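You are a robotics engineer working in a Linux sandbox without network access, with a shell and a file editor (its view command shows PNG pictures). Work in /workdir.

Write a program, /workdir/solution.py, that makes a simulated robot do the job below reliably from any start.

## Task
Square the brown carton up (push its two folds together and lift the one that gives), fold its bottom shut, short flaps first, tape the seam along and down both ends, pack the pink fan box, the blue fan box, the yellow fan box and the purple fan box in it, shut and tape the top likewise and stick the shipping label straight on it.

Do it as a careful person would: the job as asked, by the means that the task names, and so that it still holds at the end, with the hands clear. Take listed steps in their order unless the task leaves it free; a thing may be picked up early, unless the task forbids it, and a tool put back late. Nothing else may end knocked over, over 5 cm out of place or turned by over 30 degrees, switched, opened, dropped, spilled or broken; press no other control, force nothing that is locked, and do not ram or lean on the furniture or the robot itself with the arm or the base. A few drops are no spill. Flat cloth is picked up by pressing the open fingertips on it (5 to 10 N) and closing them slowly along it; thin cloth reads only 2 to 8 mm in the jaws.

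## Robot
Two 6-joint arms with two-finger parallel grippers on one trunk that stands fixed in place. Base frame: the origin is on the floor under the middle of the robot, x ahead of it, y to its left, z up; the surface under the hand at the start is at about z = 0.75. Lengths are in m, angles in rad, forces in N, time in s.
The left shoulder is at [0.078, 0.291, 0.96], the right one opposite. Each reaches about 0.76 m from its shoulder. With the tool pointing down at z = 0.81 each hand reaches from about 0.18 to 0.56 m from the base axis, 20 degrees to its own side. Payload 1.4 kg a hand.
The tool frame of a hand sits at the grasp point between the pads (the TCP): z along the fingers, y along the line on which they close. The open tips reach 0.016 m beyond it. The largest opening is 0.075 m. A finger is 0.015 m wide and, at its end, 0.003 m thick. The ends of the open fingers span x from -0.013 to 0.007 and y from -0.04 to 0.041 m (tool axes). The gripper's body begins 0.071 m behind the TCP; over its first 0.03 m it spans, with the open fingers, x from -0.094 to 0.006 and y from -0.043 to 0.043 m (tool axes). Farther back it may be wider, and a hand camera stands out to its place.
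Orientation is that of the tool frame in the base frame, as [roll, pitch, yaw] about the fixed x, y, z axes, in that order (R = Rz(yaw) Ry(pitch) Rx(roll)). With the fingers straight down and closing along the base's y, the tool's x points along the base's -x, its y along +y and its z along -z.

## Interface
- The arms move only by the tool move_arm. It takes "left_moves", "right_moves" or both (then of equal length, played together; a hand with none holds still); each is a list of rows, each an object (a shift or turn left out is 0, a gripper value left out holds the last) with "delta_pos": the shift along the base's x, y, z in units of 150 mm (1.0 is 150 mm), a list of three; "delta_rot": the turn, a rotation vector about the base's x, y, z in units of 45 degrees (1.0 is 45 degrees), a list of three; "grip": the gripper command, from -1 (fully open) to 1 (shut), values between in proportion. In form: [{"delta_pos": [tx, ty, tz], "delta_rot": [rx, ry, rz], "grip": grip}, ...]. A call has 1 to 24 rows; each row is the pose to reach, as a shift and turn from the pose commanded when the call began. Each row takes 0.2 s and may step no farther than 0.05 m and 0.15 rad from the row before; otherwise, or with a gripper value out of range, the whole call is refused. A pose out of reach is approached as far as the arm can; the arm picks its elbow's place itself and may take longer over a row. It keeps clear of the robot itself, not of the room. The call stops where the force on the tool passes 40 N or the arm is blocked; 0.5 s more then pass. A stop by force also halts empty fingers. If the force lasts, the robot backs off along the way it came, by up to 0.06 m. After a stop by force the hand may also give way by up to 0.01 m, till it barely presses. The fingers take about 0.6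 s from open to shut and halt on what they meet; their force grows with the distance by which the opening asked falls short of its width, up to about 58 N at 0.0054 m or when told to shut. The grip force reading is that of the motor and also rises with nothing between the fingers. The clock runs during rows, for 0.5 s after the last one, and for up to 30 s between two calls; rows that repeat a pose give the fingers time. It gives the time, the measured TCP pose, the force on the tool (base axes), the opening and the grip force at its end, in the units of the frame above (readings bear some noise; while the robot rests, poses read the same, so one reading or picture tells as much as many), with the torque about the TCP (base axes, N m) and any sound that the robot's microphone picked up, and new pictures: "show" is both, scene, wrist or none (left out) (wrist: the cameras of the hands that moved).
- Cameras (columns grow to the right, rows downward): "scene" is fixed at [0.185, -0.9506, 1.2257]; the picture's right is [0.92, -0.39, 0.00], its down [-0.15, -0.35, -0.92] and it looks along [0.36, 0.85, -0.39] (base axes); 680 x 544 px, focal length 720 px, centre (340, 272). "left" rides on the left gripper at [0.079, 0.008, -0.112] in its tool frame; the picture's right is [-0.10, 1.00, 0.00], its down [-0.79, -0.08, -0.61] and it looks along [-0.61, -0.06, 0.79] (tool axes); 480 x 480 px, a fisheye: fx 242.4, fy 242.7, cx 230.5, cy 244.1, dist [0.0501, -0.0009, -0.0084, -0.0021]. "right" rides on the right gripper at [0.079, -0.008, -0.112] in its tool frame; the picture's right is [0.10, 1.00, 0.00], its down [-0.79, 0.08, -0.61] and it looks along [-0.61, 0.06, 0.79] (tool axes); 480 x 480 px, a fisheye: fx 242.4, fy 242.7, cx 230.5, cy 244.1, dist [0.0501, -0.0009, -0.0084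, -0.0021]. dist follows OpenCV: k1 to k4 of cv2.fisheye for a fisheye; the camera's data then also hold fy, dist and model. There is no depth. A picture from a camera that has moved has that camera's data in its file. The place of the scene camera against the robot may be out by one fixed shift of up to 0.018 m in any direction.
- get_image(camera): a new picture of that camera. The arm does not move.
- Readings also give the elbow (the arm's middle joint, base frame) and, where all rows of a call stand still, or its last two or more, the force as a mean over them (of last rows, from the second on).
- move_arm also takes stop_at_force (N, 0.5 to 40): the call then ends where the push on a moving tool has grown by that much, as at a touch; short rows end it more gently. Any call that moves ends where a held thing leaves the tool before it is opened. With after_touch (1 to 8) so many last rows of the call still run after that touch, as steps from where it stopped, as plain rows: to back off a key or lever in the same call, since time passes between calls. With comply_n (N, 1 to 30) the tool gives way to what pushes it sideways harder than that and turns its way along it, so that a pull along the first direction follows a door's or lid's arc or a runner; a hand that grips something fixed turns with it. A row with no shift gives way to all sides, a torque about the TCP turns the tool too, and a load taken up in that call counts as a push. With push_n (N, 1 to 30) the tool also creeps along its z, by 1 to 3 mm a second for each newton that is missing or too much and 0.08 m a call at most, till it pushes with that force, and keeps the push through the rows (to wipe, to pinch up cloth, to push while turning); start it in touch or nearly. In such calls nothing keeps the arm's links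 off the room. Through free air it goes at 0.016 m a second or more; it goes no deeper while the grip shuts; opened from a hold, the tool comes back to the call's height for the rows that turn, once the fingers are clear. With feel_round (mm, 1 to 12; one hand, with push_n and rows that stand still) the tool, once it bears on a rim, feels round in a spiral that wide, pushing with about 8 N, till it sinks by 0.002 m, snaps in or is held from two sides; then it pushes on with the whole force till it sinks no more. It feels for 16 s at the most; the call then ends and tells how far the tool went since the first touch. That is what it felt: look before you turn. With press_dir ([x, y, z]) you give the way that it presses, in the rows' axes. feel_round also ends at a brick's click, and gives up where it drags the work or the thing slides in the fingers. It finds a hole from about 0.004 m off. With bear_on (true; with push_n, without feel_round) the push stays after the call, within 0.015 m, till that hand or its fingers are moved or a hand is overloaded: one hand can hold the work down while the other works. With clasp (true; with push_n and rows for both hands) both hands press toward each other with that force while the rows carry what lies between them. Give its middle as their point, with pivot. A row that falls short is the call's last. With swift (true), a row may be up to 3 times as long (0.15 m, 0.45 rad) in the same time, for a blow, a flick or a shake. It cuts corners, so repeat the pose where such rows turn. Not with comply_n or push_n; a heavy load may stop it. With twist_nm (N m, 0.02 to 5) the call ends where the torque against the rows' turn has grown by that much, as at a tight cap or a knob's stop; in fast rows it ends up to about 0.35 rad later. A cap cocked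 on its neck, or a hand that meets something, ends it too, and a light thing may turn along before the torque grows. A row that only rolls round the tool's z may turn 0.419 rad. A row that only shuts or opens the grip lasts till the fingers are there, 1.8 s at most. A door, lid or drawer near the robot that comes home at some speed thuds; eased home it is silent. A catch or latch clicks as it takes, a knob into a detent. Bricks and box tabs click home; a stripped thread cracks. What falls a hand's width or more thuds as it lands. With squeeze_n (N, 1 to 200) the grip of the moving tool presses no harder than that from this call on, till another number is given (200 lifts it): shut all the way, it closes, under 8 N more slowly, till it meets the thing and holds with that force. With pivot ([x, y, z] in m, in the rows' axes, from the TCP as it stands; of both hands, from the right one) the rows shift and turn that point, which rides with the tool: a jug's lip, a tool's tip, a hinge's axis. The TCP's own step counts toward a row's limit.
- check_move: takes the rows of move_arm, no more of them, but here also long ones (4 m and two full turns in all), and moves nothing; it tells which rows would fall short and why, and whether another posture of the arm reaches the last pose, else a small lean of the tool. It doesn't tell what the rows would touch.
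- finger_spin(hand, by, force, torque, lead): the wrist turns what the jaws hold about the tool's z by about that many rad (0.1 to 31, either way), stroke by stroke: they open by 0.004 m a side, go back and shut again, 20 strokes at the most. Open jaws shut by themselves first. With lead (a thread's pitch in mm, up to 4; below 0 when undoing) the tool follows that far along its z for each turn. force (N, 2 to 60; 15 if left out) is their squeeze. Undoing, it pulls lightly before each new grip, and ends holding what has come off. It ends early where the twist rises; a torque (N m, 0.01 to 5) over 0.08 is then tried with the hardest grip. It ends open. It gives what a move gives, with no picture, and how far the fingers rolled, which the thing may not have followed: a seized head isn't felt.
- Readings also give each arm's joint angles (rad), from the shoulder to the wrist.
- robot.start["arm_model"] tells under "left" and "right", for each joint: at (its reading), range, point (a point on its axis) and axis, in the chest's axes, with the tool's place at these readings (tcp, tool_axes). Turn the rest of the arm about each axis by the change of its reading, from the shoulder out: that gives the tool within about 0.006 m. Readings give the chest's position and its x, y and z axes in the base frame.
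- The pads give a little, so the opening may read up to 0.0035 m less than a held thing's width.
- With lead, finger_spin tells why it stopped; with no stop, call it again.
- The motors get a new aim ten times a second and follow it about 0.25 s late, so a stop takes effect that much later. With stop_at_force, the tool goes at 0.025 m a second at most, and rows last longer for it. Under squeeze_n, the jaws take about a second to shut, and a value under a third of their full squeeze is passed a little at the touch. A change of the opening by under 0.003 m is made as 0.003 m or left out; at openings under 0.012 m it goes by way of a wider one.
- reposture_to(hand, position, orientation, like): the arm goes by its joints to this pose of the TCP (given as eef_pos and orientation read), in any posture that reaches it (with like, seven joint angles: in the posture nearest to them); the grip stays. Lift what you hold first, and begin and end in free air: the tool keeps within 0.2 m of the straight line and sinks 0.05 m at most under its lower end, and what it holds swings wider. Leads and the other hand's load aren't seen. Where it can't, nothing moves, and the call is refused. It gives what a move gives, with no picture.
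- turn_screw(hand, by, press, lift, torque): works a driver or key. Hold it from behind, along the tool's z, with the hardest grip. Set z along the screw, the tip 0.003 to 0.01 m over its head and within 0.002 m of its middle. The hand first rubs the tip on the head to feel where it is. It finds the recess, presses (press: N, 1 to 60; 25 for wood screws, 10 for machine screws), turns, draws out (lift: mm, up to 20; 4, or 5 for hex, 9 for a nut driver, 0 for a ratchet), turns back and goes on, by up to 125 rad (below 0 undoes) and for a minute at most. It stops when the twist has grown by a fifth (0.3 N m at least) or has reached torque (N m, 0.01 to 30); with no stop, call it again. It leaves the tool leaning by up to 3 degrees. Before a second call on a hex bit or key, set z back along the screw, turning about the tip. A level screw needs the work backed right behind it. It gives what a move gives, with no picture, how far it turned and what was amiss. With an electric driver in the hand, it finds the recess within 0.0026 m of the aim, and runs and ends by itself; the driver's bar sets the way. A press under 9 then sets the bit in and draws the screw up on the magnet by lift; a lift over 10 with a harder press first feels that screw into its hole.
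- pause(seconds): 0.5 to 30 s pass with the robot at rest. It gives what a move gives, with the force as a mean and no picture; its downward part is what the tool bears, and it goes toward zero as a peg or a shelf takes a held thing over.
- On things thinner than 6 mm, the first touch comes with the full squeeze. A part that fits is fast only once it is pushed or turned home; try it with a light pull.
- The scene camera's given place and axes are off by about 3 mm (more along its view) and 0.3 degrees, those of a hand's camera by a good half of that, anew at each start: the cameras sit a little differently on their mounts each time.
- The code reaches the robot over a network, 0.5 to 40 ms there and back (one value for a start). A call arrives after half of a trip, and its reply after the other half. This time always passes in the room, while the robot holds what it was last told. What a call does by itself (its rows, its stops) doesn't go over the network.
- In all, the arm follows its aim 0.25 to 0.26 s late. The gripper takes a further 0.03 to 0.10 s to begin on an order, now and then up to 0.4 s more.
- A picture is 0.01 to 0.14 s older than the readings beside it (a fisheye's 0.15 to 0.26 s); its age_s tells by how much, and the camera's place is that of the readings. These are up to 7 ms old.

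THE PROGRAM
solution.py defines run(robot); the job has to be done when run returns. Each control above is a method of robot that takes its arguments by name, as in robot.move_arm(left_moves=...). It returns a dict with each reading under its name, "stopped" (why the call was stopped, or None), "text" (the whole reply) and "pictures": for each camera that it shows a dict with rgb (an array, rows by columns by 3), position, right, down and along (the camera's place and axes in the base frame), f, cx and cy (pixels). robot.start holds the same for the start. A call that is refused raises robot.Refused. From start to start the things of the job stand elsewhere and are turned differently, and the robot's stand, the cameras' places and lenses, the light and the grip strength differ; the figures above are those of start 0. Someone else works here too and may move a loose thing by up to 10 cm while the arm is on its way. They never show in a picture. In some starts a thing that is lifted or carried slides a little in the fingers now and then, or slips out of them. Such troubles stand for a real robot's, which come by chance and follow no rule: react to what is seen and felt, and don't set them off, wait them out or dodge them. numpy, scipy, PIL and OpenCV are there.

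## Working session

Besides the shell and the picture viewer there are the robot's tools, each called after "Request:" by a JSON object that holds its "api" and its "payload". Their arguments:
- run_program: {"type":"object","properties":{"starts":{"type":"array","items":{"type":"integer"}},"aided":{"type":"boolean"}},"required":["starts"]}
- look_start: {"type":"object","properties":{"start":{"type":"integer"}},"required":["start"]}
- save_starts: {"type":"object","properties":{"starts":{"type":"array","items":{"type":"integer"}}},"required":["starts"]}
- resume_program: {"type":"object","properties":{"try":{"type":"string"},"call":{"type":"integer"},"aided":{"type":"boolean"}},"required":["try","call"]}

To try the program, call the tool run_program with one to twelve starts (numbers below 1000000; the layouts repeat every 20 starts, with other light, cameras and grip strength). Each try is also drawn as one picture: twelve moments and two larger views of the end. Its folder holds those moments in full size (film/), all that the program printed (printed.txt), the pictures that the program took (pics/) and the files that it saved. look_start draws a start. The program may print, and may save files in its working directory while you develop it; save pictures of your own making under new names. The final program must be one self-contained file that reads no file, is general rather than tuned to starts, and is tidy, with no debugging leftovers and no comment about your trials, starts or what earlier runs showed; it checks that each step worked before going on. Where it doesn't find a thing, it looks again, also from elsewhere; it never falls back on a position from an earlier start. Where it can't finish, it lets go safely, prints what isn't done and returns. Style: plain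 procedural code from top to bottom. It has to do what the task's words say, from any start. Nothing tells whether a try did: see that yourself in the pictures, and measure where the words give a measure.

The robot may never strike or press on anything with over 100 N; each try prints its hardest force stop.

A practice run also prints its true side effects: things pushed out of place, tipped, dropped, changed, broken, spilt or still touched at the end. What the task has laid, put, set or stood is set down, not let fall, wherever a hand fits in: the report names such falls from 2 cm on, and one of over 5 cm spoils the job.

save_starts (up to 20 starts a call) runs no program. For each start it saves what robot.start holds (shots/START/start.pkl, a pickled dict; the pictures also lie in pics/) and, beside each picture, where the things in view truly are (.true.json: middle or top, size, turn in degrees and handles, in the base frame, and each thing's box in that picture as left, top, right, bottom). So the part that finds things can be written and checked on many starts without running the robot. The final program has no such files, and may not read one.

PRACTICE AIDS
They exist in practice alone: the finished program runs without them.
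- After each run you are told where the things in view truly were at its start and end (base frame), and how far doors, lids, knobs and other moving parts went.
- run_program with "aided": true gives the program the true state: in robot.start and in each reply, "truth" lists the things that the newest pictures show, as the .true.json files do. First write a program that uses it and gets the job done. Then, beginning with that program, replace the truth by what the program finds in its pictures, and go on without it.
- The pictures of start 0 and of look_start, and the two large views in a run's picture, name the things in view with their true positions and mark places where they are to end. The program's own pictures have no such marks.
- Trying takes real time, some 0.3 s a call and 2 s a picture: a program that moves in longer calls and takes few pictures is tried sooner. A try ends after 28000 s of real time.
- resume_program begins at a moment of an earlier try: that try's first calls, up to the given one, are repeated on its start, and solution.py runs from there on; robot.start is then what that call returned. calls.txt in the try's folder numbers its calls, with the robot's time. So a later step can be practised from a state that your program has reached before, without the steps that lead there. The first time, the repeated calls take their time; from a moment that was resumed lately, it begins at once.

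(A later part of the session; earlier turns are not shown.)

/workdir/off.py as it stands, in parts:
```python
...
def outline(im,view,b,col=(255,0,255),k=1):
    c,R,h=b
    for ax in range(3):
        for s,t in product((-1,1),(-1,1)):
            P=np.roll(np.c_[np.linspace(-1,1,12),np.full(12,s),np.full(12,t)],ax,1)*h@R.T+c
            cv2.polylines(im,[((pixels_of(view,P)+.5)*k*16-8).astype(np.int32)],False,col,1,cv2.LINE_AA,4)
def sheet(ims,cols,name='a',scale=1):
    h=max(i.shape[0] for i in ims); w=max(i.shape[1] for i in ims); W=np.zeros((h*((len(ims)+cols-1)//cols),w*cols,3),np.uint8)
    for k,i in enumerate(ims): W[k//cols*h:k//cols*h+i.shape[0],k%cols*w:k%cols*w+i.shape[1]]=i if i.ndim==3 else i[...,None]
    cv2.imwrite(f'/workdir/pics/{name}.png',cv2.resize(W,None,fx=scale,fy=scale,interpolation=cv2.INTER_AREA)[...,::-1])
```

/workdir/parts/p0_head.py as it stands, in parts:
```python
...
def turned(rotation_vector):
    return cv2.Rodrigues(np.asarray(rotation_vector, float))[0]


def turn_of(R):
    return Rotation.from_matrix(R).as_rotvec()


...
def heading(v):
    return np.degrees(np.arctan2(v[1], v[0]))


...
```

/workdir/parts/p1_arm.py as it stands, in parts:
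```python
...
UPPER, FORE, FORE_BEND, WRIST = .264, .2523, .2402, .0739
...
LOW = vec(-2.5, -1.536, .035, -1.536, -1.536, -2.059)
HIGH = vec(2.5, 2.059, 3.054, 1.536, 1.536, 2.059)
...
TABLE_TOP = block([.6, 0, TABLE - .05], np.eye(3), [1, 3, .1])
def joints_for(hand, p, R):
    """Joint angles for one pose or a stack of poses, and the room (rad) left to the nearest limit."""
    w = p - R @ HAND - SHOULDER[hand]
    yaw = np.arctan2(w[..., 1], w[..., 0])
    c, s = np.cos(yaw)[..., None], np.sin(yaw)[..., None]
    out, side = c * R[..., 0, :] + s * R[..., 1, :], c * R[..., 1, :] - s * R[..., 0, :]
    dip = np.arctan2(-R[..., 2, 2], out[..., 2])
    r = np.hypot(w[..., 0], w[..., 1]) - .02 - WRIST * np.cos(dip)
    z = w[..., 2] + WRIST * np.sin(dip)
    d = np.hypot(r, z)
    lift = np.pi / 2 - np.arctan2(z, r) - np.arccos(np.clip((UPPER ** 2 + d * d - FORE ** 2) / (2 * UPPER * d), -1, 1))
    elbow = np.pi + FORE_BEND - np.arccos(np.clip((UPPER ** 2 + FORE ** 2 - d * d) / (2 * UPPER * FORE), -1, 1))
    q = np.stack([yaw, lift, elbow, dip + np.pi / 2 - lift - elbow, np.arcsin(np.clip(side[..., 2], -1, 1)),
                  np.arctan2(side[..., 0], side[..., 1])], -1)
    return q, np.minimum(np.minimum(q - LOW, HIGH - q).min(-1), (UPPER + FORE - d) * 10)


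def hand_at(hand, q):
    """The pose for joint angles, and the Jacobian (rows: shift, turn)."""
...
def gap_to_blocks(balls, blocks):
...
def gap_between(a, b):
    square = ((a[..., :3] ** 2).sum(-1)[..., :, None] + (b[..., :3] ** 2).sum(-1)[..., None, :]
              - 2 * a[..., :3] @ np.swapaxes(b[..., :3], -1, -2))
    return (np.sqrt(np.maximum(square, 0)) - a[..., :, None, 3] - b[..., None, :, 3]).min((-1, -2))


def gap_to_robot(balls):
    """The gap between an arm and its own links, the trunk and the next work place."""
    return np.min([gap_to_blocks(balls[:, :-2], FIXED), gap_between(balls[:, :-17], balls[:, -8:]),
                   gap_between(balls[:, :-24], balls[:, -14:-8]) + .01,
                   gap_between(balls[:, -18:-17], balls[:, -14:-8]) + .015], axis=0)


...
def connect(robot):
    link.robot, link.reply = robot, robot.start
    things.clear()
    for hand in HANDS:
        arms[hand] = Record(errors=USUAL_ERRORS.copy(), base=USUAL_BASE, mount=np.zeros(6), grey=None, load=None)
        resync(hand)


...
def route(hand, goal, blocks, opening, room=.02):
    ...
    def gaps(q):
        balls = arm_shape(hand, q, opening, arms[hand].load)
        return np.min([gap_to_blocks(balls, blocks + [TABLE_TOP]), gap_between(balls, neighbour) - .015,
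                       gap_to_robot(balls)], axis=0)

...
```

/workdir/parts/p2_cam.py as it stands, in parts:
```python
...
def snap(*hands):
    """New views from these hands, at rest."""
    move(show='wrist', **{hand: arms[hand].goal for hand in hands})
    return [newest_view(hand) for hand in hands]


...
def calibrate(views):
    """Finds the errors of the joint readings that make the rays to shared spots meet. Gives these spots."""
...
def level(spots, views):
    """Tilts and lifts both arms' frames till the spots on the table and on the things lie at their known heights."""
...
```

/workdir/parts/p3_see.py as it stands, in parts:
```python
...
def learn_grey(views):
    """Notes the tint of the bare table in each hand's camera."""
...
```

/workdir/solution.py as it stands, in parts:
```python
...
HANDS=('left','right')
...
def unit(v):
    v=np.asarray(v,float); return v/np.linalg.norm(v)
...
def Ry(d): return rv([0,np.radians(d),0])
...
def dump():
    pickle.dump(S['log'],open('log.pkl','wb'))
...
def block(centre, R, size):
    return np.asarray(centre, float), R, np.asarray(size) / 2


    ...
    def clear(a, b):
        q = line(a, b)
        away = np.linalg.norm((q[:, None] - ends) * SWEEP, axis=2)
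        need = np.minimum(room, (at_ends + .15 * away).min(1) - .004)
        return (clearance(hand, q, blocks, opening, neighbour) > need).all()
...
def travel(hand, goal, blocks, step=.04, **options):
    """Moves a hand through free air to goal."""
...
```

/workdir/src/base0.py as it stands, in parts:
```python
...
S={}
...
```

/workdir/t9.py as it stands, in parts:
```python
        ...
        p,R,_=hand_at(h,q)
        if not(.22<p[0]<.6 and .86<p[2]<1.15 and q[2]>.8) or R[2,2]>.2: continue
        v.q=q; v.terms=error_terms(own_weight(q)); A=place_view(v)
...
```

```bash
cd /workdir; cat > parts/p4_things.py <<'EOF'
# ---------------------------------------------------------------- the things on the table

REST = {'left': (50, -25, 125, 45, 0, 0), 'right': (-35, -25, 125, 45, 0, 0)}
TOUR = {'left': [(40, -65, 145, 55, -65, -105), (45, -75, 130, 65, -75, 100), (-55, -60, 130, 70, 20, 110),
                 (-50, -35, 100, 75, 30, -45), (-45, 45, 55, 70, 35, 90), (-60, 60, 60, -40, 35, -60),
                 (40, 35, 95, -20, -35, 50), (15, 35, 90, 55, -60, -80), (35, 35, 95, 80, -40, -30)],
        'right': [(-40, -5, 105, 65, 20, 0), (-40, 10, 130, 55, 60, 75), (-45, 10, 150, -75, 20, -40),
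                  (60, 10, 135, -65, -40, 75), (50, 55, 55, 55, -55, -105), (55, 30, 95, 75, -45, -40),
                  (60, -20, 110, 75, -25, 105), (40, -50, 160, 40, -40, -100), (-30, -75, 130, 55, 55, -70)]}


def obstacles(*but):
    return [b for name, thing in things.items() if name not in but for b in thing.blocks]


def rest(*hands):
    for hand in hands:
        travel(hand, hand_at(hand, np.radians(REST[hand]))[:2])


def leaflet_block(foot, middle, width):
    return block(vec(foot, middle, TABLE) + Ry(30) @ [.1, 0, .153], Ry(30), [.2, width, .306])


def survey():
    """Looks all over the table with both hands, calibrates the arms and finds the things."""
    things['unknown'] = Record(blocks=[block([.6, 0, .79], np.eye(3), [.9, 1.3, .1]), leaflet_block(.54, 0, 1.2)])
    rest(*HANDS)
    views = []
    for hand in HANDS:
        for angles in TOUR[hand]:
            travel(hand, hand_at(hand, np.radians(angles))[:2])
            views += snap(hand)
        rest(hand)
    spots = calibrate(views)
    level(spots, views)
    learn_grey(views)
    keep('survey', views, spots)  # dev


EOF
cat > parts/p9_run.py <<'EOF'
STEPS = [survey]
EOF
cat > parts/dev.py <<'EOF'
import pickle, os, traceback, time, copy
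np.set_printoptions(precision=3, suppress=True, linewidth=200)
DEV = Record(calls=0, log=[], T={}, gauge=np.zeros(3), step='', kept=0)
def I(v, k=1): return ','.join('%.0f' % (x * k) for x in np.ravel(v))
def say(*a):
    with open('dev.txt', 'a') as f: print('#%d' % DEV.calls, *a, file=f)
def variant(): return int(os.getcwd().split('start')[-1].split('_')[0]) // 20
class Spy:
    def __init__(s, r): s.r = r; s.start = r.start; s.Refused = r.Refused
    def __getattr__(s, n):
        def f(**k):
            r = getattr(s.r, n)(**k); DEV.calls += 1
            for t in r.get('truth', []) or []: DEV.T[t['name'].replace('brown carton ', '')] = dict(t, call=DEV.calls)
            DEV.log.append({a: b for a, b in r.items() if a != 'pictures'} | {'call': DEV.calls, 'step': DEV.step})
            if r.get('stopped'): say('STOP', r['stopped'][:150])
            if r.get('heard'): say('heard', r['heard'])
            for l in r.get('text', '').split('\n'):
                if 'out of reach' in l or 'leant' in l: say('!!', l[:12], l[-90:])
            return r
        return f
def keep(tag, views, extra=None):
    V = [Record(**{k: cv2.imencode('.png', x)[1] if k == 'rgb' else x for k, x in vars(v).items() if k not in ('colour', 'share', 'trust', 'hidden')}) for v in views]
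    pickle.dump(dict(views=V, arms=arms, things=things, T=DEV.T, gauge=DEV.gauge, extra=extra, call=DEV.calls), open('k%04d_%s.pkl' % (DEV.calls, tag), 'wb'))
def true_carton(T=None):
    T = T or DEV.T
    if not all(n in T for n in ('left wall', 'right wall', 'back wall')): return None
    l, r = np.array(T['left wall']['centre']), np.array(T['right wall']['centre']); y = unit(l - r)
    ax = -np.array(T['left wall']['axis']); x = unit(ax - y * (ax @ y))
    return (l + r) / 2 + DEV.gauge, np.column_stack([x, y, np.cross(x, y)])
def note(*tag):
    c = true_carton(); T = DEV.T
    say(*tag, *(('C', I(c[0], 1000), 'y%.0f/%.0f up%.0f' % (heading(c[1][:, 1]) - 90, np.degrees(np.arcsin(c[1][2, 1])), np.degrees(np.arccos(np.clip(c[1][2, 0], -1, 1)))), '' if T['left wall']['call'] == T['right wall']['call'] == DEV.calls else 'old') if c else ()),
        ' '.join('%s%.0f' % (''.join(w[0] for w in n.split()[:2]), t['now']) for n, t in sorted(T.items()) if 'now' in t and abs(t['now']) > 3.5 and ('flap' in n or n == 'left wall')),
        'F', I(link.reply['left_force']), I(link.reply['right_force']))
def run(robot):
    connect(Spy(robot)); names = [getattr(s, '__name__', None) or s[0].replace(' ', '_') for s in STEPS]
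    if RESUME:
        a, t, d, extra = pickle.load(open(f'/workdir/runs/{RESUME}/c_{FIRST}.pkl', 'rb')); arms.update(a); things.update(t); vars(DEV).update(d); DEV.log = []; vars(link).update(extra)
    try:
        for k in range(FIRST, min(LAST + 1, len(STEPS)) + 1):
            pickle.dump((arms, things, {**vars(DEV), 'log': []}, {a: b for a, b in vars(link).items() if a not in ('robot', 'reply')}), open(f'c_{k}.pkl', 'wb'))
            if k > min(LAST, len(STEPS) - 1): break
            DEV.step = names[k]; say('==', k, names[k], 't=%.0f' % link.reply['t'])
            STEPS[k]() if callable(STEPS[k]) else STEPS[k][1](*STEPS[k][2:])
        say('END t=%.0f' % link.reply['t'])
    except Exception as e:
        say('FAIL', type(e).__name__, e, ' '.join('%s:%d' % (f.name, f.lineno) for f in traceback.extract_tb(e.__traceback__)[1:]))
    pickle.dump(DEV.log, open('log.pkl', 'wb'))
EOF
cat > mk.py <<'EOF'
#!/usr/bin/env python3
"""mk.py final | mk.py LAST [RUN FIRST] [extra.py]: builds solution.py; prints the resume call"""
import sys,glob,pickle
a=sys.argv[1:]; extra=[x for x in a if x.endswith('.py')]; a=[x for x in a if not x.endswith('.py')]
s=''.join(open(f).read() for f in sorted(glob.glob('/workdir/parts/p*.py')))
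if a[0]=='final': s=''.join(l for l in s.splitlines(True) if not l.rstrip().endswith('# dev'))
else:
    run=glob.glob(f'/workdir/runs/{a[1]}*' if '_' not in a[1] else f'/workdir/runs/{a[1]}')[0].split('/')[-1] if len(a)>1 else None
    s+=open('/workdir/parts/dev.py').read()+''.join(open(f).read() for f in extra)+f"RESUME={run!r}; FIRST={a[2] if run else 0}; LAST={a[0]}\n"
    if run: print('resume',run,'call',pickle.load(open(f'/workdir/runs/{run}/c_{a[2]}.pkl','rb'))[2]['calls'])
compile(s,'solution.py','exec'); open('/workdir/solution.py','w').write(s)
EOF
chmod +x mk.py; cat >> off.py <<'EOF'
def kept(path):
    K=pickle.load(open(path,'rb')); arms.clear(); arms.update(K['arms']); things.clear(); things.update(K['things'])
    for v in K['views']: v.rgb=cv2.imdecode(v.rgb,1)
    return Record(**K)
def keep(*a): pass
def say(*a): print(*a)
note=say
EOF
cat > dry.py <<'EOF'
"""dry.py: runs solution.py on a mock robot that follows its commands exactly"""
import sys,pickle,os
os.makedirs('/tmp/dry_start0',exist_ok=True); os.chdir('/tmp/dry_start0'); open('dev.txt','w')
exec(compile(open('/workdir/solution.py').read(),'solution.py','exec'))
r0=pickle.load(open('/workdir/shots/0/start.pkl','rb'))
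if RESUME:
    n=pickle.load(open(f'/workdir/runs/{RESUME}/c_{FIRST}.pkl','rb'))[2]['calls']
    r0.update([r for r in pickle.load(open(f'/workdir/runs/{RESUME}/log.pkl','rb')) if 'left_eef_pos' in r and r['call']<=n+1][-1])
class M:
    start=r0; Refused=KeyError
    def move_arm(s,**a):
        r=dict(link.reply); r['stopped']=None; r['text']=''
        for h in HANDS:
            if h+'_moves' in a:
                p,R=last=arms[h].sent
                for row in a[h+'_moves']:
                    now=p+np.array(row['delta_pos'])*.15,turned(np.array(row['delta_rot'])*np.pi/4)@R
                    assert np.linalg.norm(now[0]-last[0])<=.05 and np.linalg.norm(turn_of(now[1]@last[1].T))<=.15,'row too long'
                    last=now
                r[h+'_eef_pos']=list(now[0]); r[h+'_orientation']=list(Rotation.from_matrix(now[1]).as_euler('xyz')); n=len(a[h+'_moves'])
                if 'grip' in row: r[h+'_gripper_width']=(1-row['grip'])*.0375
        r['t']+=n*.2+.5
        return r
    def pause(s,**a): return link.reply
def keep(*a): pass
if len(sys.argv)>1: exec(sys.argv[1])
run(M()); print(open('dev.txt').read())
EOF
./mk.py 0; python3 dry.py "calibrate=level=learn_grey=lambda *a:0"
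```

```text
#0 == 0 survey t=0
#4 FAIL Stuck the left hand cannot reach [0.166 0.234 1.178] survey:746 travel:410 send:291 aim:273
```

```bash
cd /workdir; python3 - <<'EOF'
s=open('parts/p1_arm.py').read()
s=s.replace("""    r = np.hypot(w[..., 0], w[..., 1]) - .02 - WRIST * np.cos(dip)
""","""    off_axis = np.hypot(w[..., 0], w[..., 1])
    r = off_axis - .02 - WRIST * np.cos(dip)
""").replace("""    return q, np.minimum(np.minimum(q - LOW, HIGH - q).min(-1), (UPPER + FORE - d) * 10)""","""    return q, np.minimum(np.minimum(q - LOW, HIGH - q).min(-1), np.minimum(UPPER + FORE - d, off_axis - .09) * 10)""")
s=s.replace("""        return np.min([gap_to_blocks(balls, blocks + [TABLE_TOP]), gap_between(balls, neighbour) - .015,
                       gap_to_robot(balls)], axis=0)""","""        wrist_out = np.sin(q[:, 1:4].cumsum(1) - [0, FORE_BEND, 0]) @ [UPPER, FORE, WRIST]
        return np.min([gap_to_blocks(balls, blocks + [TABLE_TOP]), gap_between(balls, neighbour) - .015,
                       gap_to_robot(balls), wrist_out - .07], axis=0)""")
open('parts/p1_arm.py','w').write(s)
s=open('t9.py').read()
s=s.replace("or R[2,2]>.2: continue","or R[2,2]>.2 or np.sin(q[1:4].cumsum()-[0,FORE_BEND,0])@[UPPER,FORE,WRIST]<.12: continue")
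s+='''    S[h]=[tuple(r) for r in np.degrees(Q[list(o)]).round().astype(int).tolist()]
t=open('parts/p4_things.py').read(); a=t.index('TOUR = '); b=t.index('def obstacles')
f=lambda h,n:(',\\n'+' '*n).join(', '.join(map(str,S[h][i:i+3])) for i in (0,3,6))
open('parts/p4_things.py','w').write(t[:a]+"TOUR = {'left': [%s],\\n        'right': [%s]}\\n\\n\\n"%(f('left',17),f('right',18))+t[b:])
'''
open('t9.py','w').write(s)
EOF
python3 t9.py | tail -2; ./mk.py 0; python3 dry.py "calibrate=level=learn_grey=lambda *a:0"; wc -l parts/*
```

```text
left [(35, 35, 95, 80, -40, -30), (45, 50, 55, 15, -70, 35), (-60, 60, 60, -40, 35, -60), (-45, 45, 55, 70, 35, 90), (-45, 45, 55, 70, 35, 90), (-60, -35, 110, 60, 10, 55), (-35, -20, 100, 75, 20, -90), (0, -30, 150, 45, -60, -105), (45, 0, 160, -40, -75, 95)]
right [(60, -20, 110, 75, -25, 105), (35, -20, 110, 75, -20, -90), (60, 5, 125, 30, -50, -105), (55, 30, 95, 75, -45, -40), (60, 50, 50, 35, -65, 95), (-15, 40, 70, 75, 50, -105), (-40, -5, 105, 65, 20, 0), (-40, 10, 130, 55, 60, 75), (-45, 10, 150, -75, 20, -40)]
#0 == 0 survey t=0
#47 END t=113

   48 parts/dev.py
   91 parts/p0_head.py
  348 parts/p1_arm.py
  145 parts/p2_cam.py
  132 parts/p3_see.py
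   40 parts/p4_things.py
    1 parts/p9_run.py
  805 total
```

```bash
cd /workdir; python3 - <<'EOF'
s=open('parts/p4_things.py').read()
a=s.index("TOUR = "); b=s.index("        'right': [(60")
s=s[:a]+"""TOUR = {'left': [(35, 35, 95, 80, -40, -30), (15, 35, 90, 55, -60, -80), (45, 50, 55, 15, -70, 35),
                 (-60, 60, 60, -40, 35, -60), (-45, 45, 55, 70, 35, 90), (-60, -35, 110, 60, 10, 55),
                 (-35, -20, 100, 75, 20, -90), (0, -30, 150, 45, -60, -105), (45, 0, 160, -40, -75, 95)],
"""+s[b:]
open('parts/p4_things.py','w').write(s)
EOF
./mk.py 0; python3 dry.py "calibrate=level=learn_grey=lambda *a:0"
```

```text
#0 == 0 survey t=0
#47 END t=114
```

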